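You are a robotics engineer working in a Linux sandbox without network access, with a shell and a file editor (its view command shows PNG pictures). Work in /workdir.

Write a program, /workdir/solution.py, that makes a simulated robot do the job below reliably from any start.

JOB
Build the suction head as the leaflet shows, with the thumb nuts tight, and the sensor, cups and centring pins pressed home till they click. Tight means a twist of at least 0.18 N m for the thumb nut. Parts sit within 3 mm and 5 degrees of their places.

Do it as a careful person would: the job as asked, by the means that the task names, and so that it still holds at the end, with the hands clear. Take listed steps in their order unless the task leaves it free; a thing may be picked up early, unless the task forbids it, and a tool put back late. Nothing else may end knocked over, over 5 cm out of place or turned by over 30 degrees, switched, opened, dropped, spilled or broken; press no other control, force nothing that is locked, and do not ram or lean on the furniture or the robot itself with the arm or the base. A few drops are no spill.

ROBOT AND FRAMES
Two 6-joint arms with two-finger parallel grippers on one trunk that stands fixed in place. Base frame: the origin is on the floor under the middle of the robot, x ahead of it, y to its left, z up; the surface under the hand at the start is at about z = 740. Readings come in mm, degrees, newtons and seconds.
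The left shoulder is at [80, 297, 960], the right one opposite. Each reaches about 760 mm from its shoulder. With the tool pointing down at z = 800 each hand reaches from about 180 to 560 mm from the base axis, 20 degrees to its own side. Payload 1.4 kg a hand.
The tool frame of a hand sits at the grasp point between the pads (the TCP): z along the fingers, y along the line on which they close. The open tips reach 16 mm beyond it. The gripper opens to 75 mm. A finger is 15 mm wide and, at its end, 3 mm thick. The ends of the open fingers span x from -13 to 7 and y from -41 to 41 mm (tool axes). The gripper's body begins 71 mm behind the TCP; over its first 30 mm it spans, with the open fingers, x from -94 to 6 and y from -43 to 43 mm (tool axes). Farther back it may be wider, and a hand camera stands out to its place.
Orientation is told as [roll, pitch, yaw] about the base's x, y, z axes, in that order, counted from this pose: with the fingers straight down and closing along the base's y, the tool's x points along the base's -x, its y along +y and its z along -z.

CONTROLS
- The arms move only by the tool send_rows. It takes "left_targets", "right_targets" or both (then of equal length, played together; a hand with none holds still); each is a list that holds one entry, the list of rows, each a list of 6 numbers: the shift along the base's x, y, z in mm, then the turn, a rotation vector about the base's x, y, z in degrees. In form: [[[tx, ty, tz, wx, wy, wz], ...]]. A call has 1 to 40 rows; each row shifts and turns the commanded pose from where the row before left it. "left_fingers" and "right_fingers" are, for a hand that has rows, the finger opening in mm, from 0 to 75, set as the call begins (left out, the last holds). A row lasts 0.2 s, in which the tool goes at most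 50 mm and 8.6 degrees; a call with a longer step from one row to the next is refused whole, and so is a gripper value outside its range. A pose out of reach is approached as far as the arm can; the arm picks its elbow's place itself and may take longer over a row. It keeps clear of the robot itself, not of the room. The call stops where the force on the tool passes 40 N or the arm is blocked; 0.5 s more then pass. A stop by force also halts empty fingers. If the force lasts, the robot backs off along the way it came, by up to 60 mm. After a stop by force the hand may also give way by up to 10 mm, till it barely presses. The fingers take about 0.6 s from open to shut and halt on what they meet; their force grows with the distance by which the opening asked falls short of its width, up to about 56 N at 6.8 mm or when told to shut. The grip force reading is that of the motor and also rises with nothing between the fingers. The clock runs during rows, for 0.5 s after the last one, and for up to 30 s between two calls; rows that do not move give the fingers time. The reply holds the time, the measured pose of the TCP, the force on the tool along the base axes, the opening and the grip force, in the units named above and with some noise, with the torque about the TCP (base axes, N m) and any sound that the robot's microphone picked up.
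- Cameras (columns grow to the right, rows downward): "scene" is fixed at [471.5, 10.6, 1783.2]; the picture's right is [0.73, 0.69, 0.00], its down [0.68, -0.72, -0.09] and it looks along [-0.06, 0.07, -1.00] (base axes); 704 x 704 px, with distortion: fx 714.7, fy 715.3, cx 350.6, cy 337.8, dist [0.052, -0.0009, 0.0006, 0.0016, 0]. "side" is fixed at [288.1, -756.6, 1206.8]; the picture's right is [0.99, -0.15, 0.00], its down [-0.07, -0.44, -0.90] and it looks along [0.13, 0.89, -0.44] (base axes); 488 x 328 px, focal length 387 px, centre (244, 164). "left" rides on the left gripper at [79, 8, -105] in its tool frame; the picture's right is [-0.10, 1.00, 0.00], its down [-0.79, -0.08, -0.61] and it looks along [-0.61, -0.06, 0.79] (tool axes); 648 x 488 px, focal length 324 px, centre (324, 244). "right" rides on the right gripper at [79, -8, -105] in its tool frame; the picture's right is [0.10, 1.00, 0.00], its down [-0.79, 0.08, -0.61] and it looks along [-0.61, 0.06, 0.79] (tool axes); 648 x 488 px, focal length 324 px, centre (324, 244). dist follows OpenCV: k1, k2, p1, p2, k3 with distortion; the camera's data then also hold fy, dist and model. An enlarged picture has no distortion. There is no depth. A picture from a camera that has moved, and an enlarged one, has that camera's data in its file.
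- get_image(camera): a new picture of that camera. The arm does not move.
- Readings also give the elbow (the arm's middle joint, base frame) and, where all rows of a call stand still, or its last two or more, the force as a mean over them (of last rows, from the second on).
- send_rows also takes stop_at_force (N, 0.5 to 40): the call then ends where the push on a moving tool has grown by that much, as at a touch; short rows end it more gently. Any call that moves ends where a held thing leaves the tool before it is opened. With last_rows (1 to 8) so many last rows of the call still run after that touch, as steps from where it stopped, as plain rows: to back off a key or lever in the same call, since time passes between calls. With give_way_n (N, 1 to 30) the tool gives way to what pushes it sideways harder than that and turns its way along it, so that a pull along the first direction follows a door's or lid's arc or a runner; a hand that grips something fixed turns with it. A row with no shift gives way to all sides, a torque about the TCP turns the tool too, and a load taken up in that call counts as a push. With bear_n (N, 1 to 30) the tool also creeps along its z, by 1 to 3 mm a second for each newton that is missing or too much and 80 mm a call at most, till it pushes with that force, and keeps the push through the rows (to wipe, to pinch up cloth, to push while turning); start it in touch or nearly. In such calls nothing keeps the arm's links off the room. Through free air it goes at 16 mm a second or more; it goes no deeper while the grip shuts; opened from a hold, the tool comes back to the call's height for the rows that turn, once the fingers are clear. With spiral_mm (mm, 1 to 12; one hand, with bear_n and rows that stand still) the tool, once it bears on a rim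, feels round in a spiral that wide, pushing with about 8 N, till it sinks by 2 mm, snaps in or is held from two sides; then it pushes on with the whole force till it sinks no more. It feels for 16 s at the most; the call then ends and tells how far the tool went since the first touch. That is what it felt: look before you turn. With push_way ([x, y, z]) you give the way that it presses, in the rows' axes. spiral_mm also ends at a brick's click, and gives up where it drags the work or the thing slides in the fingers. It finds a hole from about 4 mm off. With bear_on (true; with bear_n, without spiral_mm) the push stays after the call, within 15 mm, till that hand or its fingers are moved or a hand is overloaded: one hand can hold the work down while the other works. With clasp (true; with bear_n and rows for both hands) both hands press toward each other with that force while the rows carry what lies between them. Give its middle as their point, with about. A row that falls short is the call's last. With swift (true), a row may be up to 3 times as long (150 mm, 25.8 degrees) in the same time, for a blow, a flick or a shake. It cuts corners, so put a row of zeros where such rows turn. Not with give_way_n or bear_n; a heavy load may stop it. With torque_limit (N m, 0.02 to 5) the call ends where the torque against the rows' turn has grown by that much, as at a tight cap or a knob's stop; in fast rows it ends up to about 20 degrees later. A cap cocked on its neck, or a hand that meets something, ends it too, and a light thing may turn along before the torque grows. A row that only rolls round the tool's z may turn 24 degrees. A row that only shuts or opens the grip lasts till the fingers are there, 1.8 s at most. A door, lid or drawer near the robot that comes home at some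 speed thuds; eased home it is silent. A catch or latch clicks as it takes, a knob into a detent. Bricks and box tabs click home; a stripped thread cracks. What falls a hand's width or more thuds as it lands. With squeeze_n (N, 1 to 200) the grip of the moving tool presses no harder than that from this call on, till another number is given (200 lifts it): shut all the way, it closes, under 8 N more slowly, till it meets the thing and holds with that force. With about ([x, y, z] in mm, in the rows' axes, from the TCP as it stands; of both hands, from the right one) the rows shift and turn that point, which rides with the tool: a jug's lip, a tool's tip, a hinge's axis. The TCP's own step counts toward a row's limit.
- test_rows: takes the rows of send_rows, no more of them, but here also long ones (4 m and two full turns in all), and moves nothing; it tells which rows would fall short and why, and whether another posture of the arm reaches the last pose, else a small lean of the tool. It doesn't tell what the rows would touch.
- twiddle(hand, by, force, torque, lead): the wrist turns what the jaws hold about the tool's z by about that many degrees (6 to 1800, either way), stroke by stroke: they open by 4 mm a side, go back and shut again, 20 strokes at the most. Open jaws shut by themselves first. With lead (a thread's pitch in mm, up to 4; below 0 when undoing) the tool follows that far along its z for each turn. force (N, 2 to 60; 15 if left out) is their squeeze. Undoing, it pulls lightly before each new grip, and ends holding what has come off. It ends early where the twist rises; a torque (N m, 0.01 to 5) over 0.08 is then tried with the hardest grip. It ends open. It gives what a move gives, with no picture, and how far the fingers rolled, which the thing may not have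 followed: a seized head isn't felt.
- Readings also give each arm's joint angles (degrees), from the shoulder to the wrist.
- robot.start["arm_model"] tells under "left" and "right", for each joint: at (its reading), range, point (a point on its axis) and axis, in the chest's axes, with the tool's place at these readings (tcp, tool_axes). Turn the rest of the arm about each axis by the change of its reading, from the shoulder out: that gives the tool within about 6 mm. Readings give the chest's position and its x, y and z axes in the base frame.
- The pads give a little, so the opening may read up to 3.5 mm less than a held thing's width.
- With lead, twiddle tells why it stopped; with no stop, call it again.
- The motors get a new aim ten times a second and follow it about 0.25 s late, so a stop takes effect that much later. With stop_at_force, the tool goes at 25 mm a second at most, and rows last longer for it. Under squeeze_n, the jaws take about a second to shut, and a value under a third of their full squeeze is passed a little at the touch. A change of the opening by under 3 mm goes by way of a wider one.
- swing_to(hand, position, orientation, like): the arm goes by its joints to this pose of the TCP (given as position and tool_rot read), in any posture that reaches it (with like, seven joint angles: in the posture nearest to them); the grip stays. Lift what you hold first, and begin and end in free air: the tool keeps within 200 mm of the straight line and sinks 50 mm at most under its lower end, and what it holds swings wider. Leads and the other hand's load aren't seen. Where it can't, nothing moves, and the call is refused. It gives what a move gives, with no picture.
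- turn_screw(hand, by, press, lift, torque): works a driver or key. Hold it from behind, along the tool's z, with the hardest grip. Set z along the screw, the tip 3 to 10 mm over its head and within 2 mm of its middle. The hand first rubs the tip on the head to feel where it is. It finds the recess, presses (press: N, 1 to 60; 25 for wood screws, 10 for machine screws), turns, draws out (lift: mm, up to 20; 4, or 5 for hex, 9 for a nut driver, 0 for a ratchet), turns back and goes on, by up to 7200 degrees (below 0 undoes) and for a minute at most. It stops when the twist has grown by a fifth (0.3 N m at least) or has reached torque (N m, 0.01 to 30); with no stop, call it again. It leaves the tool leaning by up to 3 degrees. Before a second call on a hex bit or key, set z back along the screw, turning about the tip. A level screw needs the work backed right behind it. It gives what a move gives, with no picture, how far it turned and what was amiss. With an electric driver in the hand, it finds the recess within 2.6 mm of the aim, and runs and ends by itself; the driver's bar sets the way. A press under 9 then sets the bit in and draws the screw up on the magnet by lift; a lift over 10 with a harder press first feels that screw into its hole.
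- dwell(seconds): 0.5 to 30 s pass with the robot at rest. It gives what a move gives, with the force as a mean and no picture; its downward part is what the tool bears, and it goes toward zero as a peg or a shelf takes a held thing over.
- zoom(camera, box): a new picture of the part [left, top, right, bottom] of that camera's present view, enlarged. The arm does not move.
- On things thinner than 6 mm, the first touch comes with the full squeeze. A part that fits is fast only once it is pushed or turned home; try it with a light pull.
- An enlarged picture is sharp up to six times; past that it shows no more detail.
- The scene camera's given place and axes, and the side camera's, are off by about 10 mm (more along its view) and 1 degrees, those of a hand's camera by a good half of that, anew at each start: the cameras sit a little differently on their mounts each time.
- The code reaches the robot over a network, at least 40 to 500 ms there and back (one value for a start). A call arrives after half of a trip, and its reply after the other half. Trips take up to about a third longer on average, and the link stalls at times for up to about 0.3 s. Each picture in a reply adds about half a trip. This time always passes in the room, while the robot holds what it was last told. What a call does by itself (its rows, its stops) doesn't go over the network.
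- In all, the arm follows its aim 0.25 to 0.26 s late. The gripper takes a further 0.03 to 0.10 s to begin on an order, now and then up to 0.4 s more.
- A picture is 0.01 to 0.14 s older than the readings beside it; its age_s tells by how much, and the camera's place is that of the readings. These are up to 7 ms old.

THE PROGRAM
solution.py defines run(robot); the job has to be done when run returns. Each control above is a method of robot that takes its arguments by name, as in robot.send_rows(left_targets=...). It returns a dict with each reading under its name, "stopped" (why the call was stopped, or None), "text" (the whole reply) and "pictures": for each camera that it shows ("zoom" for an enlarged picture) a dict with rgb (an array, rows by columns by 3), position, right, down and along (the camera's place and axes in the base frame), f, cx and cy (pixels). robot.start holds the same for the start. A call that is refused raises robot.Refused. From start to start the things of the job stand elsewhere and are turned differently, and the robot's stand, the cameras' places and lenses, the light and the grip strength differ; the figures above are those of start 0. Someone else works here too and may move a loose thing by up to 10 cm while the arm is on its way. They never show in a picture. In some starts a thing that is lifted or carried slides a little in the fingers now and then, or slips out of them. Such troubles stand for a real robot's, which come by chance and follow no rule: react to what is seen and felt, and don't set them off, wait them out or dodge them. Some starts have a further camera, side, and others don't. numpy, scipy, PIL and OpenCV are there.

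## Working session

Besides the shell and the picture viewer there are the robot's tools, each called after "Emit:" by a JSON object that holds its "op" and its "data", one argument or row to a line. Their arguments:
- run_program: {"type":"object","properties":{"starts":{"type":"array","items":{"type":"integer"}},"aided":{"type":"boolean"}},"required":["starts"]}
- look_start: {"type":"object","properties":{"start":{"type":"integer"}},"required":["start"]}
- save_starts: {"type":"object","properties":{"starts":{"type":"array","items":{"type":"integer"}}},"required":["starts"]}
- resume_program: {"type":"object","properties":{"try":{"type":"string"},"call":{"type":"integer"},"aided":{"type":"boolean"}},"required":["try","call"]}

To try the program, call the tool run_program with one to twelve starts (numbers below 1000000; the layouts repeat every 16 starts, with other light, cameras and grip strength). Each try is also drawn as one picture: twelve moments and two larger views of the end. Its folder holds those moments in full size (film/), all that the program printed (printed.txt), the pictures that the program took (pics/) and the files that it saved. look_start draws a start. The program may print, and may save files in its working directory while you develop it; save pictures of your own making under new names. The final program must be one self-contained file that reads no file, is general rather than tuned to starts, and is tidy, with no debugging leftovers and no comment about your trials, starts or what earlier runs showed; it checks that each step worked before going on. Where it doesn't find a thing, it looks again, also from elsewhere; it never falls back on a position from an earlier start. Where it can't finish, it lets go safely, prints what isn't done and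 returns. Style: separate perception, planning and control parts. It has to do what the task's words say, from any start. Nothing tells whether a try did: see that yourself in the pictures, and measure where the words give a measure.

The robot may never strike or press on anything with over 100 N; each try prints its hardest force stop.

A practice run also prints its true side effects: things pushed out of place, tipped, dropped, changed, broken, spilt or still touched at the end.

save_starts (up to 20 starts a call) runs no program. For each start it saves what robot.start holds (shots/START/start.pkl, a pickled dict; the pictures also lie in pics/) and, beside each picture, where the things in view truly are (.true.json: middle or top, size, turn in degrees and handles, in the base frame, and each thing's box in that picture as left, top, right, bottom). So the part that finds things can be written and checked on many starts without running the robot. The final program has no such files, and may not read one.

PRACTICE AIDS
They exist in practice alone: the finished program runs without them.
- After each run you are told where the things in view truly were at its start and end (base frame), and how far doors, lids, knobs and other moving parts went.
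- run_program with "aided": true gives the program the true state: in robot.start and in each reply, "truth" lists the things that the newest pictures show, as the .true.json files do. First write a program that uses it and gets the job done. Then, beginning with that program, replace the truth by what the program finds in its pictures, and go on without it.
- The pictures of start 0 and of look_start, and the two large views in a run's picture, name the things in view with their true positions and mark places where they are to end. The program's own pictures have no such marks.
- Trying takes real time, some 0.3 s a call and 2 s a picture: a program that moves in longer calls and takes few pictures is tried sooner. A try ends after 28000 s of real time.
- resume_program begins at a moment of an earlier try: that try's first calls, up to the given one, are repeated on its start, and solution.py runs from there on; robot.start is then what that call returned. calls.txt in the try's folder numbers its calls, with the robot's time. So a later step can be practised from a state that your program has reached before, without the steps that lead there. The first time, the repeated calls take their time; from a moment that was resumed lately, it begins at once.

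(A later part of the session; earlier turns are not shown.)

Emit:
{"op": "run_program", "data": {
  "starts": [96,98,100,102,103,104,106,107,108,109,110,111]
}}

```text
start 96: the program ran to its end; ended at 2447 s after 1075 calls; force stops 0; side effects: none; picture: runs/021_start96/film.png
truly, at the start (base frame, mm): suction head frame middle [410.0, 54.0, 785.0], turned 75.0 degrees; vacuum block middle [566.0, -177.0, 766.0], turned 88.0 degrees; spacer sleeve middle [525.0, 411.0, 762.0], turned -169.0 degrees; spacer sleeve middle [258.0, 249.0, 762.0], turned 111.0 degrees; spacer sleeve middle [475.0, 250.0, 762.0], turned 10.0 degrees; spacer sleeve middle [242.0, 287.0, 762.0], turned -161.0 degrees; cup rail middle [252.0, 70.0, 756.0], turned -82.0 degrees; cup rail middle [561.0, 93.0, 756.0], turned 86.0 degrees; tray sensor middle [495.0, -210.0, 793.0], turned 90.0 degrees; thumb nut middle [416.0, 445.0, 748.0], turned -91.0 degrees; thumb nut middle [350.0, 358.0, 760.0], turned 170.0 degrees; thumb nut middle [220.0, 336.0, 748.0], turned -50.0 degrees; thumb nut middle [466.0, 411.0, 748.0], turned -88.0 degrees; suction cup middle [421.0, -256.0, 754.0], turned -15.0 degrees; suction cup middle [315.0, -251.0, 754.0], turned 164.0 degrees; suction cup middle [259.0, -98.0, 754.0], turned 109.0 degrees
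truly, at the end (base frame, mm): suction head frame middle [405.0, 65.0, 785.0], turned 78.0 degrees; vacuum block middle [399.0, 38.0, 774.0], turned -102.0 degrees; spacer sleeve middle [438.0, -44.0, 776.0], turned 166.0 degrees; spacer sleeve middle [330.0, -21.0, 776.0], turned 64.0 degrees; spacer sleeve middle [480.0, 151.0, 776.0], turned 62.0 degrees; spacer sleeve middle [373.0, 174.0, 776.0], turned -70.0 degrees; cup rail middle [352.0, 77.0, 815.0], turned 78.0 degrees; cup rail middle [459.0, 53.0, 815.0], turned 78.0 degrees; tray sensor middle [413.0, 103.0, 795.0], turned 124.0 degrees; thumb nut middle [437.0, -44.0, 823.0], turned -109.0 degrees; thumb nut middle [373.0, 175.0, 823.0], turned 89.0 degrees; thumb nut middle [330.0, -21.0, 823.0], turned -106.0 degrees; thumb nut middle [480.0, 151.0, 823.0], turned -109.0 degrees; suction cup middle [459.0, 53.0, 837.0], turned 18.0 degrees; suction cup middle [352.0, 77.0, 837.0], turned 168.0 degrees; suction cup middle [364.0, 131.0, 837.0], turned 122.0 degrees
TROUBLE 35 Lost('the part has left the fingers')
TROUBLE 716 Blocked('the arm fell short')
TROUBLE 955 Astray('the suction cup is not where it was')
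cpu 512 calls 1075
END 20 of 20, t 2445.1 troubles 3

start 98: the program ran to its end; ended at 2797 s after 1397 calls; force stops 0; side effects: none; picture: runs/021_start98/film.png
truly, at the start (base frame, mm): suction head frame middle [479.0, 15.0, 785.0], turned -90.0 degrees; vacuum block middle [598.0, -297.0, 772.0], turned 94.0 degrees; spacer sleeve middle [593.0, 316.0, 762.0], turned -145.0 degrees; spacer sleeve middle [278.0, 180.0, 762.0], turned -135.0 degrees; spacer sleeve middle [384.0, 340.0, 762.0], turned -90.0 degrees; spacer sleeve middle [587.0, 142.0, 762.0], turned 55.0 degrees; cup rail middle [297.0, -48.0, 756.0], turned -84.0 degrees; cup rail middle [594.0, -27.0, 756.0], turned 84.0 degrees; tray sensor middle [551.0, -301.0, 793.0], turned 92.0 degrees; thumb nut middle [492.0, 326.0, 748.0], turned -100.0 degrees; thumb nut middle [267.0, 314.0, 748.0], turned 141.0 degrees; thumb nut middle [542.0, 265.0, 760.0], turned 180.0 degrees; thumb nut middle [266.0, 103.0, 748.0], turned 94.0 degrees; suction cup middle [372.0, -405.0, 754.0], turned -73.0 degrees; suction cup middle [562.0, -367.0, 754.0], turned -21.0 degrees; suction cup middle [485.0, -321.0, 766.0], turned 144.0 degrees
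truly, at the end (base frame, mm): suction head frame middle [479.0, 14.0, 785.0], turned -91.0 degrees; vacuum block middle [480.0, 42.0, 774.0], turned -91.0 degrees; spacer sleeve middle [536.0, 113.0, 776.0], turned -122.0 degrees; spacer sleeve middle [533.0, -87.0, 776.0], turned 167.0 degrees; spacer sleeve middle [426.0, 115.0, 776.0], turned -155.0 degrees; spacer sleeve middle [423.0, -86.0, 776.0], turned 64.0 degrees; cup rail middle [425.0, 15.0, 815.0], turned -91.0 degrees; cup rail middle [534.0, 14.0, 815.0], turned 89.0 degrees; tray sensor middle [479.0, -24.0, 795.0], turned 131.0 degrees; thumb nut middle [536.0, 113.0, 823.0], turned -55.0 degrees; thumb nut middle [423.0, -85.0, 823.0], turned 144.0 degrees; thumb nut middle [426.0, 115.0, 823.0], turned -117.0 degrees; thumb nut middle [533.0, -87.0, 823.0], turned 94.0 degrees; suction cup middle [425.0, 15.0, 837.0], turned -71.0 degrees; suction cup middle [534.0, 14.0, 837.0], turned 25.0 degrees; suction cup middle [426.0, 70.0, 837.0], turned -148.0 degrees
TROUBLE 931 Astray('the suction cup is not where it was')
  trouble at the seat Trouble('the suction cup does not go onto its seat')
TROUBLE 1033 Trouble('the suction cup does not go onto its seat')
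  trouble at the seat Trouble('the suction cup does not go onto its seat')
TROUBLE 1182 Trouble('the suction cup does not go onto its seat')
  trouble at the seat Trouble('the suction cup does not go onto its seat')
TROUBLE 1273 Trouble('the suction cup does not go onto its seat')
cpu 515 calls 1397
END 20 of 20, t 2796.2 troubles 4

start 100: the program ran to its end; ended at 2311 s after 853 calls; force stops 0; side effects: none; picture: runs/021_start100/film.png
truly, at the start (base frame, mm): suction head frame middle [420.0, 158.0, 785.0], turned -97.0 degrees; vacuum block middle [484.0, -13.0, 769.0], turned -31.0 degrees; spacer sleeve middle [469.0, 370.0, 774.0], turned -123.0 degrees; spacer sleeve middle [595.0, 350.0, 762.0], turned 53.0 degrees; spacer sleeve middle [397.0, 470.0, 748.0], turned 0.0 degrees; spacer sleeve middle [506.0, 473.0, 748.0], turned 180.0 degrees; cup rail middle [283.0, 137.0, 756.0], turned -96.0 degrees; cup rail middle [540.0, 140.0, 756.0], turned 92.0 degrees; tray sensor middle [525.0, -124.0, 793.0], turned 95.0 degrees; thumb nut middle [581.0, 437.0, 748.0], turned -84.0 degrees; thumb nut middle [589.0, 129.0, 748.0], turned -7.0 degrees; thumb nut middle [239.0, 474.0, 748.0], turned 64.0 degrees; thumb nut middle [546.0, 484.0, 748.0], turned -75.0 degrees; suction cup middle [215.0, 147.0, 754.0], turned 28.0 degrees; suction cup middle [266.0, -52.0, 754.0], turned -75.0 degrees; suction cup middle [387.0, 6.0, 754.0], turned -158.0 degrees
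truly, at the end (base frame, mm): suction head frame middle [419.0, 159.0, 785.0], turned -98.0 degrees; vacuum block middle [423.0, 186.0, 774.0], turned -98.0 degrees; spacer sleeve middle [351.0, 67.0, 776.0], turned 118.0 degrees; spacer sleeve middle [488.0, 251.0, 776.0], turned 63.0 degrees; spacer sleeve middle [379.0, 265.0, 776.0], turned -96.0 degrees; spacer sleeve middle [460.0, 53.0, 776.0], turned -71.0 degrees; cup rail middle [365.0, 165.0, 815.0], turned -98.0 degrees; cup rail middle [474.0, 151.0, 815.0], turned 82.0 degrees; tray sensor middle [414.0, 121.0, 795.0], turned 124.0 degrees; thumb nut middle [487.0, 251.0, 823.0], turned -58.0 degrees; thumb nut middle [352.0, 67.0, 823.0], turned 92.0 degrees; thumb nut middle [378.0, 265.0, 823.0], turned -7.0 degrees; thumb nut middle [436.0, 83.0, 752.0], turned 81.0 degrees; suction cup middle [215.0, 147.0, 754.0], turned 28.0 degrees; suction cup middle [266.0, -52.0, 754.0], turned -75.0 degrees; suction cup middle [387.0, 6.0, 754.0], turned -158.0 degrees
TROUBLE 258 Astray('the fingers did not get the cup rail')
TROUBLE 469 Astray('the thumb nut is not on its seat')
TROUBLE 488 Astray('the thumb nut is not where it was')
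TROUBLE 698 Astray('no thumb nut can be taken')
TROUBLE 711 Astray('the thumb nut is not where it was')
TROUBLE 721 Astray('no thumb nut can be taken')
TROUBLE 738 Astray('no thumb nut can be taken')
TROUBLE 806 Trouble('there is no way to take the thumb nut')
cpu 713 calls 853
END 11 of 20, t 2311.3 troubles 15

start 102: the program ran to its end; ended at 2518 s after 1207 calls; force stops 0; side effects: none; picture: runs/021_start102/film.png
truly, at the start (base frame, mm): suction head frame middle [507.0, 4.0, 785.0], turned -89.0 degrees; vacuum block middle [682.0, -233.0, 760.0], turned -103.0 degrees; spacer sleeve middle [644.0, 194.0, 774.0], turned 178.0 degrees; spacer sleeve middle [622.0, 146.0, 762.0], turned -168.0 degrees; spacer sleeve middle [336.0, 247.0, 762.0], turned -137.0 degrees; spacer sleeve middle [389.0, 310.0, 762.0], turned 92.0 degrees; cup rail middle [360.0, 11.0, 756.0], turned -84.0 degrees; cup rail middle [631.0, -66.0, 756.0], turned -93.0 degrees; tray sensor middle [576.0, -335.0, 793.0], turned 89.0 degrees; thumb nut middle [407.0, 240.0, 760.0], turned 35.0 degrees; thumb nut middle [339.0, 194.0, 748.0], turned -123.0 degrees; thumb nut middle [560.0, 321.0, 748.0], turned -70.0 degrees; thumb nut middle [620.0, 267.0, 760.0], turned 156.0 degrees; suction cup middle [355.0, -339.0, 766.0], turned -151.0 degrees; suction cup middle [468.0, -180.0, 754.0], turned 151.0 degrees; suction cup middle [518.0, -306.0, 766.0], turned 90.0 degrees
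truly, at the end (base frame, mm): suction head frame middle [505.0, 4.0, 785.0], turned -90.0 degrees; vacuum block middle [505.0, 32.0, 774.0], turned -90.0 degrees; spacer sleeve middle [450.0, -96.0, 776.0], turned -176.0 degrees; spacer sleeve middle [560.0, 103.0, 776.0], turned 162.0 degrees; spacer sleeve middle [560.0, -96.0, 776.0], turned -179.0 degrees; spacer sleeve middle [450.0, 104.0, 776.0], turned -40.0 degrees; cup rail middle [451.0, 4.0, 815.0], turned -90.0 degrees; cup rail middle [560.0, 3.0, 815.0], turned -90.0 degrees; tray sensor middle [505.0, -34.0, 795.0], turned 123.0 degrees; thumb nut middle [560.0, -97.0, 823.0], turned 54.0 degrees; thumb nut middle [450.0, 104.0, 823.0], turned -100.0 degrees; thumb nut middle [560.0, 103.0, 823.0], turned 2.0 degrees; thumb nut middle [450.0, -96.0, 823.0], turned -25.0 degrees; suction cup middle [560.0, -52.0, 837.0], turned -102.0 degrees; suction cup middle [560.0, 58.0, 837.0], turned -138.0 degrees; suction cup middle [451.0, 59.0, 837.0], turned 119.0 degrees
TROUBLE 324 Astray('the fingers did not get the thumb nut')
  doubt suction cup 1203
cpu 482 calls 1207
END 20 of 20, t 2518.1 troubles 1

start 103: the program ran to its end; ended at 654 s after 200 calls; force stops 0; side effects: none; picture: runs/021_start103/film.png
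truly, at the start (base frame, mm): suction head frame middle [500.0, -75.0, 785.0], turned -90.0 degrees; vacuum block middle [418.0, -237.0, 768.0], turned 131.0 degrees; spacer sleeve middle [418.0, 92.0, 762.0], turned 46.0 degrees; spacer sleeve middle [659.0, 112.0, 762.0], turned 99.0 degrees; spacer sleeve middle [454.0, 313.0, 748.0], turned 171.0 degrees; spacer sleeve middle [314.0, 222.0, 762.0], turned 164.0 degrees; cup rail middle [371.0, -17.0, 756.0], turned -89.0 degrees; cup rail middle [665.0, -57.0, 756.0], turned 95.0 degrees; tray sensor middle [595.0, -360.0, 793.0], turned 90.0 degrees; thumb nut middle [322.0, 89.0, 748.0], turned 156.0 degrees; thumb nut middle [528.0, 128.0, 748.0], turned -24.0 degrees; thumb nut middle [586.0, 81.0, 748.0], turned -144.0 degrees; thumb nut middle [695.0, 248.0, 751.0], turned 33.0 degrees; suction cup middle [363.0, -445.0, 754.0], turned -136.0 degrees; suction cup middle [573.0, -237.0, 754.0], turned -159.0 degrees; suction cup middle [348.0, -336.0, 755.0], turned -135.0 degrees
truly, at the end (base frame, mm): suction head frame middle [500.0, -75.0, 785.0], turned -90.0 degrees; vacuum block middle [500.0, -46.0, 774.0], turned 90.0 degrees; spacer sleeve middle [418.0, 92.0, 762.0], turned 46.0 degrees; spacer sleeve middle [659.0, 112.0, 762.0], turned 99.0 degrees; spacer sleeve middle [454.0, 313.0, 748.0], turned 171.0 degrees; spacer sleeve middle [314.0, 222.0, 762.0], turned 164.0 degrees; cup rail middle [371.0, -17.0, 756.0], turned -89.0 degrees; cup rail middle [665.0, -57.0, 756.0], turned 95.0 degrees; tray sensor middle [596.0, -358.0, 793.0], turned 87.0 degrees; thumb nut middle [322.0, 89.0, 748.0], turned 156.0 degrees; thumb nut middle [528.0, 128.0, 748.0], turned -24.0 degrees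; thumb nut middle [586.0, 81.0, 748.0], turned -144.0 degrees; thumb nut middle [695.0, 248.0, 751.0], turned 33.0 degrees; suction cup middle [363.0, -445.0, 754.0], turned -136.0 degrees; suction cup middle [573.0, -237.0, 754.0], turned -159.0 degrees; suction cup middle [348.0, -336.0, 755.0], turned -134.0 degrees
TROUBLE 56 Astray('the sensor is not where it was')
TROUBLE 72 Astray('the fingers did not get the sensor')
TROUBLE 84 Astray('the sensor is not where it was')
TROUBLE 96 Astray('the sensor is not where it was')
TROUBLE 136 Astray('the fingers did not get the sensor')
cpu 485 calls 200
END 1 of 20, t 653.7 troubles 12

start 104: the program ran to its end; ended at 3635 s after 1544 calls; force stops 0; side effects: none; picture: runs/021_start104/film.png
truly, at the start (base frame, mm): suction head frame middle [439.0, 30.0, 785.0], turned -94.0 degrees; vacuum block middle [454.0, -319.0, 767.0], turned 73.0 degrees; spacer sleeve middle [584.0, 161.0, 762.0], turned 140.0 degrees; spacer sleeve middle [526.0, 288.0, 774.0], turned -46.0 degrees; spacer sleeve middle [302.0, 204.0, 762.0], turned -29.0 degrees; spacer sleeve middle [626.0, 275.0, 762.0], turned 10.0 degrees; cup rail middle [277.0, 54.0, 756.0], turned 92.0 degrees; cup rail middle [582.0, -12.0, 756.0], turned -74.0 degrees; tray sensor middle [545.0, -260.0, 793.0], turned 90.0 degrees; thumb nut middle [619.0, 235.0, 748.0], turned 25.0 degrees; thumb nut middle [439.0, 201.0, 748.0], turned 41.0 degrees; thumb nut middle [321.0, 280.0, 760.0], turned 148.0 degrees; thumb nut middle [349.0, 392.0, 748.0], turned 93.0 degrees; suction cup middle [283.0, -177.0, 754.0], turned 92.0 degrees; suction cup middle [609.0, -328.0, 754.0], turned 17.0 degrees; suction cup middle [266.0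, -267.0, 754.0], turned -165.0 degrees
truly, at the end (base frame, mm): suction head frame middle [439.0, 31.0, 785.0], turned -96.0 degrees; vacuum block middle [441.0, 58.0, 774.0], turned -96.0 degrees; spacer sleeve middle [374.0, -63.0, 776.0], turned 18.0 degrees; spacer sleeve middle [483.0, -75.0, 776.0], turned -36.0 degrees; spacer sleeve middle [394.0, 136.0, 776.0], turned -45.0 degrees; spacer sleeve middle [504.0, 124.0, 776.0], turned -20.0 degrees; cup rail middle [384.0, 37.0, 815.0], turned 84.0 degrees; cup rail middle [493.0, 26.0, 815.0], turned -96.0 degrees; tray sensor middle [435.0, -7.0, 795.0], turned 107.0 degrees; thumb nut middle [374.0, -63.0, 824.0], turned -148.0 degrees; thumb nut middle [504.0, 125.0, 823.0], turned -180.0 degrees; thumb nut middle [483.0, -74.0, 823.0], turned 171.0 degrees; thumb nut middle [394.0, 136.0, 823.0], turned 95.0 degrees; suction cup middle [378.0, -18.0, 837.0], turned -154.0 degrees; suction cup middle [493.0, 26.0, 837.0], turned 28.0 degrees; suction cup middle [499.0, 80.0, 837.0], turned 142.0 degrees
  trouble at the seat Trouble('the cup rail does not go onto its seat')
TROUBLE 340 Trouble('the cup rail does not go onto its seat')
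  trouble at the seat Trouble('the cup rail sits askew')
TROUBLE 419 Trouble('the cup rail sits askew')
  trouble at the seat Trouble('the cup rail does not go onto its seat')
TROUBLE 510 Trouble('the cup rail does not go onto its seat')
  trouble at the seat Trouble('the suction cup does not go onto its seat')
TROUBLE 1161 Trouble('the suction cup does not go onto its seat')
  trouble at the seat Trouble('the suction cup does not go onto its seat')
TROUBLE 1278 Trouble('the suction cup does not go onto its seat')
cpu 575 calls 1544
END 20 of 20, t 3629.9 troubles 5

start 106: the program ran to its end; ended at 2516 s after 1056 calls; force stops 0; side effects: none; picture: runs/021_start106/film.png
truly, at the start (base frame, mm): suction head frame middle [447.0, 79.0, 785.0], turned -95.0 degrees; vacuum block middle [541.0, -114.0, 772.0], turned -172.0 degrees; spacer sleeve middle [450.0, 435.0, 762.0], turned 2.0 degrees; spacer sleeve middle [279.0, 151.0, 762.0], turned 64.0 degrees; spacer sleeve middle [571.0, 349.0, 774.0], turned 46.0 degrees; spacer sleeve middle [626.0, 294.0, 762.0], turned 45.0 degrees; cup rail middle [330.0, 94.0, 756.0], turned -88.0 degrees; cup rail middle [569.0, 43.0, 756.0], turned -85.0 degrees; tray sensor middle [545.0, -210.0, 793.0], turned 90.0 degrees; thumb nut middle [264.0, 55.0, 748.0], turned -87.0 degrees; thumb nut middle [563.0, 411.0, 748.0], turned 144.0 degrees; thumb nut middle [351.0, 290.0, 760.0], turned 40.0 degrees; thumb nut middle [534.0, 244.0, 748.0], turned -128.0 degrees; suction cup middle [378.0, -279.0, 754.0], turned -112.0 degrees; suction cup middle [635.0, -107.0, 754.0], turned 116.0 degrees; suction cup middle [518.0, -271.0, 754.0], turned -109.0 degrees
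truly, at the end (base frame, mm): suction head frame middle [447.0, 78.0, 785.0], turned -96.0 degrees; vacuum block middle [449.0, 106.0, 774.0], turned -96.0 degrees; spacer sleeve middle [403.0, 183.0, 776.0], turned -38.0 degrees; spacer sleeve middle [382.0, -15.0, 776.0], turned 57.0 degrees; spacer sleeve middle [492.0, -27.0, 776.0], turned -55.0 degrees; spacer sleeve middle [512.0, 172.0, 776.0], turned 2.0 degrees; cup rail middle [393.0, 83.0, 815.0], turned -96.0 degrees; cup rail middle [501.0, 73.0, 815.0], turned -96.0 degrees; tray sensor middle [443.0, 41.0, 795.0], turned 123.0 degrees; thumb nut middle [491.0, -27.0, 823.0], turned -75.0 degrees; thumb nut middle [382.0, -15.0, 823.0], turned 80.0 degrees; thumb nut middle [512.0, 172.0, 823.0], turned 110.0 degrees; thumb nut middle [403.0, 183.0, 823.0], turned -10.0 degrees; suction cup middle [399.0, 138.0, 837.0], turned -74.0 degrees; suction cup middle [501.0, 73.0, 837.0], turned 163.0 degrees; suction cup middle [393.0, 83.0, 837.0], turned -70.0 degrees
TROUBLE 476 Astray('the thumb nut is not where it was')
  doubt suction cup 991
cpu 446 calls 1056
END 20 of 20, t 2512.2 troubles 1

start 107: the program ran to its end; ended at 3148 s after 1350 calls; force stops 0; side effects: none; picture: runs/021_start107/film.png
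truly, at the start (base frame, mm): suction head frame middle [522.0, 46.0, 785.0], turned -90.0 degrees; vacuum block middle [416.0, -311.0, 766.0], turned 173.0 degrees; spacer sleeve middle [596.0, 365.0, 748.0], turned -14.0 degrees; spacer sleeve middle [343.0, 322.0, 762.0], turned 143.0 degrees; spacer sleeve middle [457.0, 335.0, 774.0], turned -4.0 degrees; spacer sleeve middle [647.0, 366.0, 762.0], turned 129.0 degrees; cup rail middle [372.0, 30.0, 756.0], turned -92.0 degrees; cup rail middle [659.0, 26.0, 756.0], turned -103.0 degrees; tray sensor middle [595.0, -260.0, 793.0], turned 90.0 degrees; thumb nut middle [498.0, 178.0, 755.0], turned -161.0 degrees; thumb nut middle [319.0, 273.0, 748.0], turned 118.0 degrees; thumb nut middle [448.0, 178.0, 755.0], turned -85.0 degrees; thumb nut middle [670.0, 290.0, 748.0], turned -129.0 degrees; suction cup middle [467.0, -186.0, 766.0], turned -136.0 degrees; suction cup middle [557.0, -281.0, 766.0], turned 17.0 degrees; suction cup middle [675.0, -118.0, 754.0], turned -97.0 degrees
truly, at the end (base frame, mm): suction head frame middle [525.0, 45.0, 785.0], turned -90.0 degrees; vacuum block middle [525.0, 73.0, 774.0], turned -90.0 degrees; spacer sleeve middle [581.0, -54.0, 776.0], turned -98.0 degrees; spacer sleeve middle [470.0, 144.0, 776.0], turned 69.0 degrees; spacer sleeve middle [471.0, -55.0, 776.0], turned 0.0 degrees; spacer sleeve middle [580.0, 146.0, 776.0], turned 123.0 degrees; cup rail middle [580.0, 46.0, 815.0], turned -90.0 degrees; cup rail middle [471.0, 45.0, 815.0], turned 90.0 degrees; tray sensor middle [526.0, 7.0, 795.0], turned 112.0 degrees; thumb nut middle [581.0, -54.0, 823.0], turned -60.0 degrees; thumb nut middle [580.0, 146.0, 823.0], turned 67.0 degrees;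 thumb nut middle [471.0, -55.0, 823.0], turned -159.0 degrees; thumb nut middle [470.0, 145.0, 823.0], turned -50.0 degrees; suction cup middle [580.0, 46.0, 837.0], turned -90.0 degrees; suction cup middle [471.0, 45.0, 837.0], turned 50.0 degrees; suction cup middle [470.0, 100.0, 837.0], turned -72.0 degrees
TROUBLE 108 Astray('the spacer sleeve is not where it was')
cpu 589 calls 1350
END 20 of 20, t 3142.9 troubles 1

start 108: the program ran to its end; ended at 2331 s after 1084 calls; force stops 0; side effects: none; picture: runs/021_start108/film.png
truly, at the start (base frame, mm): suction head frame middle [399.0, 61.0, 785.0], turned -78.0 degrees; vacuum block middle [527.0, -276.0, 766.0], turned -65.0 degrees; spacer sleeve middle [342.0, 223.0, 762.0], turned -14.0 degrees; spacer sleeve middle [570.0, 288.0, 762.0], turned 88.0 degrees; spacer sleeve middle [410.0, 236.0, 748.0], turned 0.0 degrees; spacer sleeve middle [215.0, 180.0, 762.0], turned 150.0 degrees; cup rail middle [267.0, 107.0, 756.0], turned 93.0 degrees; cup rail middle [530.0, 75.0, 756.0], turned -90.0 degrees; tray sensor middle [495.0, -210.0, 793.0], turned 90.0 degrees; thumb nut middle [610.0, 325.0, 748.0], turned 73.0 degrees; thumb nut middle [582.0, 154.0, 748.0], turned 70.0 degrees; thumb nut middle [582.0, 417.0, 748.0], turned 50.0 degrees; thumb nut middle [527.0, 420.0, 748.0], turned 138.0 degrees; suction cup middle [227.0, -94.0, 754.0], turned 17.0 degrees; suction cup middle [582.0, -247.0, 754.0], turned 171.0 degrees; suction cup middle [402.0, -283.0, 754.0], turned -42.0 degrees
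truly, at the end (base frame, mm): suction head frame middle [398.0, 61.0, 785.0], turned -77.0 degrees; vacuum block middle [392.0, 88.0, 774.0], turned 103.0 degrees; spacer sleeve middle [367.0, -50.0, 776.0], turned -129.0 degrees; spacer sleeve middle [475.0, -25.0, 776.0], turned 43.0 degrees; spacer sleeve middle [430.0, 170.0, 776.0], turned -125.0 degrees; spacer sleeve middle [322.0, 146.0, 776.0], turned 0.0 degrees; cup rail middle [344.0, 48.0, 815.0], turned 103.0 degrees; cup rail middle [452.0, 73.0, 815.0], turned -77.0 degrees; tray sensor middle [407.0, 24.0, 795.0], turned 121.0 degrees; thumb nut middle [367.0, -49.0, 823.0], turned 75.0 degrees; thumb nut middle [474.0, -24.0, 823.0], turned 117.0 degrees; thumb nut middle [322.0, 146.0, 823.0], turned -37.0 degrees; thumb nut middle [429.0, 170.0, 823.0], turned 74.0 degrees; suction cup middle [356.0, -5.0, 837.0], turned -1.0 degrees; suction cup middle [464.0, 20.0, 837.0], turned 175.0 degrees; suction cup middle [344.0, 48.0, 837.0], turned -8.0 degrees
TROUBLE 389 Lost('the part has left the fingers')
cpu 469 calls 1084
END 20 of 20, t 2330.0 troubles 1

start 109: the program ran to its end; ended at 2326 s after 1107 calls; force stops 0; side effects: none; picture: runs/021_start109/film.png
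truly, at the start (base frame, mm): suction head frame middle [484.0, 74.0, 785.0], turned -90.0 degrees; vacuum block middle [614.0, -268.0, 767.0], turned 54.0 degrees; spacer sleeve middle [312.0, 273.0, 762.0], turned -147.0 degrees; spacer sleeve middle [669.0, -7.0, 762.0], turned -78.0 degrees; spacer sleeve middle [359.0, 432.0, 762.0], turned -19.0 degrees; spacer sleeve middle [681.0, 383.0, 762.0], turned -24.0 degrees; cup rail middle [358.0, 112.0, 756.0], turned -88.0 degrees; cup rail middle [610.0, 71.0, 756.0], turned -85.0 degrees; tray sensor middle [595.0, -210.0, 793.0], turned 90.0 degrees; thumb nut middle [648.0, 220.0, 748.0], turned 177.0 degrees; thumb nut middle [331.0, 385.0, 748.0], turned 65.0 degrees; thumb nut middle [487.0, 225.0, 748.0], turned 155.0 degrees; thumb nut middle [318.0, 341.0, 748.0], turned -90.0 degrees; suction cup middle [402.0, -132.0, 766.0], turned 117.0 degrees; suction cup middle [579.0, -171.0, 766.0], turned -14.0 degrees; suction cup middle [479.0, -135.0, 766.0], turned -156.0 degrees
truly, at the end (base frame, mm): suction head frame middle [487.0, 74.0, 785.0], turned -91.0 degrees; vacuum block middle [488.0, 102.0, 774.0], turned 89.0 degrees; spacer sleeve middle [541.0, -27.0, 776.0], turned -176.0 degrees; spacer sleeve middle [544.0, 173.0, 776.0], turned -61.0 degrees; spacer sleeve middle [434.0, 175.0, 776.0], turned 28.0 degrees; spacer sleeve middle [430.0, -25.0, 776.0], turned -58.0 degrees; cup rail middle [432.0, 76.0, 815.0], turned -91.0 degrees; cup rail middle [542.0, 73.0, 815.0], turned -91.0 degrees; tray sensor middle [486.0, 36.0, 795.0], turned 111.0 degrees; thumb nut middle [540.0, -27.0, 823.0], turned 147.0 degrees; thumb nut middle [543.0, 173.0, 823.0], turned 77.0 degrees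; thumb nut middle [430.0, -25.0, 823.0], turned -168.0 degrees; thumb nut middle [433.0, 175.0, 823.0], turned -69.0 degrees; suction cup middle [542.0, 73.0, 837.0], turned 149.0 degrees; suction cup middle [432.0, 76.0, 837.0], turned 49.0 degrees; suction cup middle [543.0, 128.0, 837.0], turned -126.0 degrees
cpu 396 calls 1107
END 20 of 20, t 2324.1 troubles 0

start 110: the program ran to its end; ended at 2141 s after 933 calls; force stops 3, the hardest at 45 N; side effects: sh frame is still touched; sh rail0 is still touched; picture: runs/021_start110/film.png
truly, at the start (base frame, mm): suction head frame middle [477.0, 125.0, 785.0], turned -88.0 degrees; vacuum block middle [538.0, -246.0, 768.0], turned -82.0 degrees; spacer sleeve middle [641.0, 272.0, 762.0], turned -109.0 degrees; spacer sleeve middle [348.0, 388.0, 774.0], turned -172.0 degrees; spacer sleeve middle [531.0, 457.0, 762.0], turned 177.0 degrees; spacer sleeve middle [341.0, 478.0, 762.0], turned 74.0 degrees; cup rail middle [320.0, 159.0, 756.0], turned -74.0 degrees; cup rail middle [607.0, 79.0, 756.0], turned -89.0 degrees; tray sensor middle [587.0, -195.0, 793.0], turned 95.0 degrees; thumb nut middle [443.0, 279.0, 748.0], turned -100.0 degrees; thumb nut middle [323.0, 304.0, 752.0], turned -172.0 degrees; thumb nut middle [592.0, 282.0, 748.0], turned 95.0 degrees; thumb nut middle [415.0, 461.0, 752.0], turned -178.0 degrees; suction cup middle [461.0, -277.0, 752.0], turned 102.0 degrees; suction cup middle [404.0, -38.0, 754.0], turned -40.0 degrees; suction cup middle [656.0, -188.0, 754.0], turned 41.0 degrees
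truly, at the end (base frame, mm): suction head frame middle [274.0, 124.0, 793.0], turned 143.0 degrees; vacuum block middle [299.0, 109.0, 791.0], turned 143.0 degrees; spacer sleeve middle [383.0, 113.0, 825.0], turned 70.0 degrees; spacer sleeve middle [171.0, 137.0, 745.0], turned -11.0 degrees; spacer sleeve middle [228.0, 227.0, 771.0], turned 9.0 degrees; spacer sleeve middle [325.0, 22.0, 800.0], turned -129.0 degrees; cup rail middle [292.0, 168.0, 834.0], turned 144.0 degrees; cup rail middle [234.0, 79.0, 809.0], turned 144.0 degrees; tray sensor middle [241.0, 146.0, 792.0], turned -1.0 degrees; thumb nut middle [367.0, 111.0, 869.0], turned 129.0 degrees; thumb nut middle [578.0, 47.0, 748.0], turned -20.0 degrees; thumb nut middle [309.0, 21.0, 844.0], turned -3.0 degrees; thumb nut middle [212.0, 225.0, 814.0], turned 55.0 degrees; suction cup middle [461.0, -277.0, 752.0], turned 102.0 degrees; suction cup middle [404.0, -38.0, 754.0], turned -40.0 degrees; suction cup middle [656.0, -188.0, 754.0], turned 41.0 degrees
TROUBLE 368 Astray('the thumb nut is not on its seat')
TROUBLE 485 Blocked('the arm fell short')
TROUBLE 499 Astray('the thumb nut is not where it was')
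TROUBLE 512 Astray('the thumb nut is not where it was')
TROUBLE 529 Astray('the fingers did not get the thumb nut')
TROUBLE 542 Astray('the thumb nut is not where it was')
TROUBLE 764 Astray('no thumb nut can be taken')
TROUBLE 780 Blocked('the arm fell short')
TROUBLE 798 Astray('no thumb nut can be taken')
TROUBLE 808 Astray('no thumb nut can be taken')
TROUBLE 913 Blocked('the arm fell short')
cpu 750 calls 933
END 11 of 20, t 2140.7 troubles 26

start 111: the program ran to its end; ended at 3057 s after 1281 calls; force stops 0; side effects: none; picture: runs/021_start111/film.png
truly, at the start (base frame, mm): suction head frame middle [375.0, 55.0, 785.0], turned -89.0 degrees; vacuum block middle [489.0, -85.0, 767.0], turned 94.0 degrees; spacer sleeve middle [516.0, 419.0, 762.0], turned 62.0 degrees; spacer sleeve middle [223.0, 371.0, 762.0], turned -155.0 degrees; spacer sleeve middle [570.0, 191.0, 762.0], turned 15.0 degrees; spacer sleeve middle [362.0, 386.0, 774.0], turned 26.0 degrees; cup rail middle [266.0, 112.0, 756.0], turned -90.0 degrees; cup rail middle [495.0, 102.0, 756.0], turned 81.0 degrees; tray sensor middle [495.0, -210.0, 793.0], turned 90.0 degrees; thumb nut middle [239.0, 281.0, 748.0], turned -112.0 degrees; thumb nut middle [403.0, 229.0, 748.0], turned 59.0 degrees; thumb nut middle [520.0, 371.0, 760.0], turned -166.0 degrees; thumb nut middle [344.0, 319.0, 760.0], turned 14.0 degrees; suction cup middle [404.0, -91.0, 752.0], turned -159.0 degrees; suction cup middle [442.0, -160.0, 766.0], turned -68.0 degrees; suction cup middle [483.0, -286.0, 754.0], turned 104.0 degrees
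truly, at the end (base frame, mm): suction head frame middle [372.0, 53.0, 785.0], turned -91.0 degrees; vacuum block middle [372.0, 81.0, 774.0], turned 89.0 degrees; spacer sleeve middle [424.0, -49.0, 776.0], turned 42.0 degrees; spacer sleeve middle [319.0, 154.0, 776.0], turned 157.0 degrees; spacer sleeve middle [315.0, -46.0, 776.0], turned -25.0 degrees; spacer sleeve middle [429.0, 151.0, 776.0], turned -156.0 degrees; cup rail middle [317.0, 55.0, 815.0], turned -91.0 degrees; cup rail middle [426.0, 52.0, 815.0], turned 88.0 degrees; tray sensor middle [371.0, 15.0, 795.0], turned 122.0 degrees; thumb nut middle [314.0, -46.0, 823.0], turned 19.0 degrees; thumb nut middle [424.0, -48.0, 823.0], turned 64.0 degrees; thumb nut middle [319.0, 154.0, 823.0], turned 118.0 degrees; thumb nut middle [429.0, 152.0, 823.0], turned 127.0 degrees; suction cup middle [319.0, 110.0, 837.0], turned -168.0 degrees; suction cup middle [426.0, 52.0, 837.0], turned -39.0 degrees; suction cup middle [316.0, 0.0, 837.0], turned 158.0 degrees
TROUBLE 501 Lost('the part has left the fingers')
  trouble at the seat Trouble('the thumb nut does not go onto its seat')
TROUBLE 640 Trouble('the thumb nut does not go onto its seat')
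  trouble at the seat Trouble('the thumb nut does not go onto its seat')
TROUBLE 747 Trouble('the thumb nut does not go onto its seat')
  doubt thumb nut 1028
  doubt thumb nut 1277
cpu 478 calls 1281
END 20 of 20, t 3056.4 troubles 3
```

```bash
cd /workdir; cat lg.sh; grep -nE "^ROUTE|LEG|^SEAT|TROUBLE|^CK|SCREW" runs/021_start100/log.txt | awk -F: '$2~/ROUTE thumb/{f=1} f' | head -30 | cut -c1-150
```

```text
#!/bin/bash
# lg.sh run from to [v]: log between checkpoints
awk -v a=$2 -v b=$3 '/^CK /{n=$2} n>=a&&n<=b' /workdir/runs/$1/log.txt | if [ -n "$4" ]; then cat; else grep -v '^   ' | grep -v '^  frame 0.[6-9]\|^  learnt'; fi | cut -c1-${W:-170}
488:ROUTE thumb nut [592.6 129.5 739.6] [100.  -55.   74.7] left 1.3 729.2
497:CK 341
498: LEG seat 0.4 764.5
528:SEAT thumb nut 7.3 False  813
529:CK 360
530:SCREW left 0.2 210 0
536:SEAT thumb nut 7.2 False  826
599:SEAT thumb nut 0.1 True  1065
600:CK 438
601:ROUTE thumb nut [549.6 484.8 739.8] [100.   55.   74.7] left 0.5 1065.2
611:CK 445
612: LEG seat 0.2 1083.0
648:TROUBLE 469 Astray('the thumb nut is not on its seat')
649:CK 469
653:ROUTE thumb nut [429.8  84.6 765.2] [-100.    55.    74.7] left 12.0 1138.3
667:TROUBLE 488 Astray('the thumb nut is not where it was')
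668:CK 488
672:ROUTE thumb nut [584.7 437.8 739.5] [-100.    55.    74.7] left 0.5 1201.4
681:CK 504
682: LEG seat 0.1 1247.1
708:SEAT thumb nut 7.3 False  1282
709:CK 520
710:SCREW left 0.23 210 10
716:SEAT thumb nut 8.1 False  1291
777:SEAT thumb nut 1.2 True  1518
778:CK 598
779:ROUTE thumb nut [242.3 475.8 739.5] [-100.   -55.    74.7] left 0.2 1517.9
788:CK 604
789: LEG seat 0.2 1536.7
814:SEAT thumb nut 8.3 False  1569
```

```bash
cd /workdir && grep -vE "^   go|^  #|^   trim" runs/021_start103/log.txt | sed -n '/^SEAT vac/,$p' | head -50 | cut -c1-200; ls runs/021_start103/o*
```

```text
SEAT vacuum block 0.4 True  132
CK 52
ROUTE sensor [ 763.7 -535.6  742.7] [38.  0. 14.] right 0.5 132.3
  not found sensor [(-0.04, 0.02), (-0.1, 0.13), (-0.08, 0.05)]
  pic 56 find
TROUBLE 56 Astray('the sensor is not where it was')
CK 56
  scene frame 0.79
SURVEY 65 21 [509.2 -75.6 740. ] [(0.92, 'spacer sleeve'), (1.0, 'sensor')]
ROUTE sensor [470.4 280.8 820.9] [38.  0. 14.] left 3.8 145.6
  find sensor 0.86 232 [(0.32, 165), (0.31, 165), (0.16, 169)] was 165 off [-9.8  0.5 -1.2]
  learnt [ 1.5 -0.   0.2  0.  -0.1 -0. ] rest 780.4 781.2
  pic 68 find
  take left 3.9 [-7.9  0.6 -1.1 -2.5  3.  -5.6] slant 0 open 26.0
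  grip 0.0 [-0.2 -0.3 -0.8 -0.   0.4 -0.1] [-0.2  0.5 -0.9 -0.  -0.2 -0. ]
TROUBLE 72 Astray('the fingers did not get the sensor')
CK 72
  scene frame 0.79
SURVEY 81 22 [509.2 -75.6 740. ] [(0.92, 'sensor'), (1.06, 'pin tray')]
ROUTE sensor [ 469.2 -260.1  821.8] [38.  0. 14.] right 3.7 204.8
  not found sensor [(0.1, 0.48), (0.09, 0.48), (0.12, 0.24)]
  pic 84 find
TROUBLE 84 Astray('the sensor is not where it was')
CK 84
  scene frame 0.79
SURVEY 93 22 [509.2 -75.6 740. ] [(0.92, 'sensor'), (0.96, 'spacer sleeve')]
ROUTE sensor [469.7 288.3 811. ] [38.  0. 14.] left 3.9 247.0
  not found sensor [(0.07, 0.22)]
  pic 96 find
TROUBLE 96 Astray('the sensor is not where it was')
CK 96
  scene frame 0.79
SURVEY 105 22 [509.2 -75.6 740. ] [(0.75, 'spacer sleeve'), (0.81, 'sensor')]
ROUTE sensor [ 649.  -266.9  740. ] [38.  0. 14.] right 0.1 288.8
  not found sensor [(-0.37, 0.27), (-1.0, 0.51), (-1.0, 0.68)]
  pic 108 find
TROUBLE 108 Astray('the sensor is not where it was')
CK 108
  scene frame 0.79
SURVEY 117 22 [509.2 -75.6 740. ] [(0.84, 'sensor'), (0.89, 'spacer sleeve')]
ROUTE sensor [427.6  88.6 739.9] [38.  0. 14.] right 0.1 330.5
  not found sensor [(0.15, 0.29), (0.13, 0.28), (0.07, 0.57)]
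  pic 120 find
TROUBLE 120 Astray('the sensor is not where it was')
CK 120
  scene frame 0.79
SURVEY 129 22 [509.2 -75.6 740. ] [(0.77, 'sensor'), (1.06, 'pin tray')]
ROUTE sensor [ 649.5 -368.3  739.9] [38.  0. 14.] right 0.1 375.7
  find sensor 0.41 306 [(0.68, 2), (0.62, 1), (0.39, 40)] was 2 off [-21.2  15.9   1.5]
  learnt [-0.2 -0.1 -0.7 -0.   0.  -0. ] rest 781.6 781.0
runs/021_start103/o0012survey.jpg
runs/021_start103/o0014cal.jpg
runs/021_start103/o0016cal.jpg
runs/021_start103/o0018cal.jpg
runs/021_start103/o0021cal.jpg
runs/021_start103/o0023cal.jpg
runs/021_start103/o0025cal.jpg
runs/021_start103/o0028find.jpg
runs/021_start103/o0031find.jpg
runs/021_start103/o0037seat.jpg
runs/021_start103/o0040seat.jpg
runs/021_start103/o0046seat.jpg
runs/021_start103/o0052done.jpg
runs/021_start103/o0056find.jpg
runs/021_start103/o0065survey.jpg
runs/021_start103/o0068find.jpg
runs/021_start103/o0081survey.jpg
runs/021_start103/o0084find.jpg
runs/021_start103/o0093survey.jpg
runs/021_start103/o0096find.jpg
runs/021_start103/o0105survey.jpg
runs/021_start103/o0108find.jpg
runs/021_start103/o0117survey.jpg
runs/021_start103/o0120find.jpg
runs/021_start103/o0129survey.jpg
runs/021_start103/o0132find.jpg
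runs/021_start103/o0145survey.jpg
runs/021_start103/o0148find.jpg
runs/021_start103/o0151find.jpg
runs/021_start103/o0160survey.jpg
runs/021_start103/o0163find.jpg
runs/021_start103/o0172survey.jpg
runs/021_start103/o0175find.jpg
runs/021_start103/o0184survey.jpg
runs/021_start103/o0187find.jpg
runs/021_start103/o0196survey.jpg
runs/021_start103/o0199find.jpg
```

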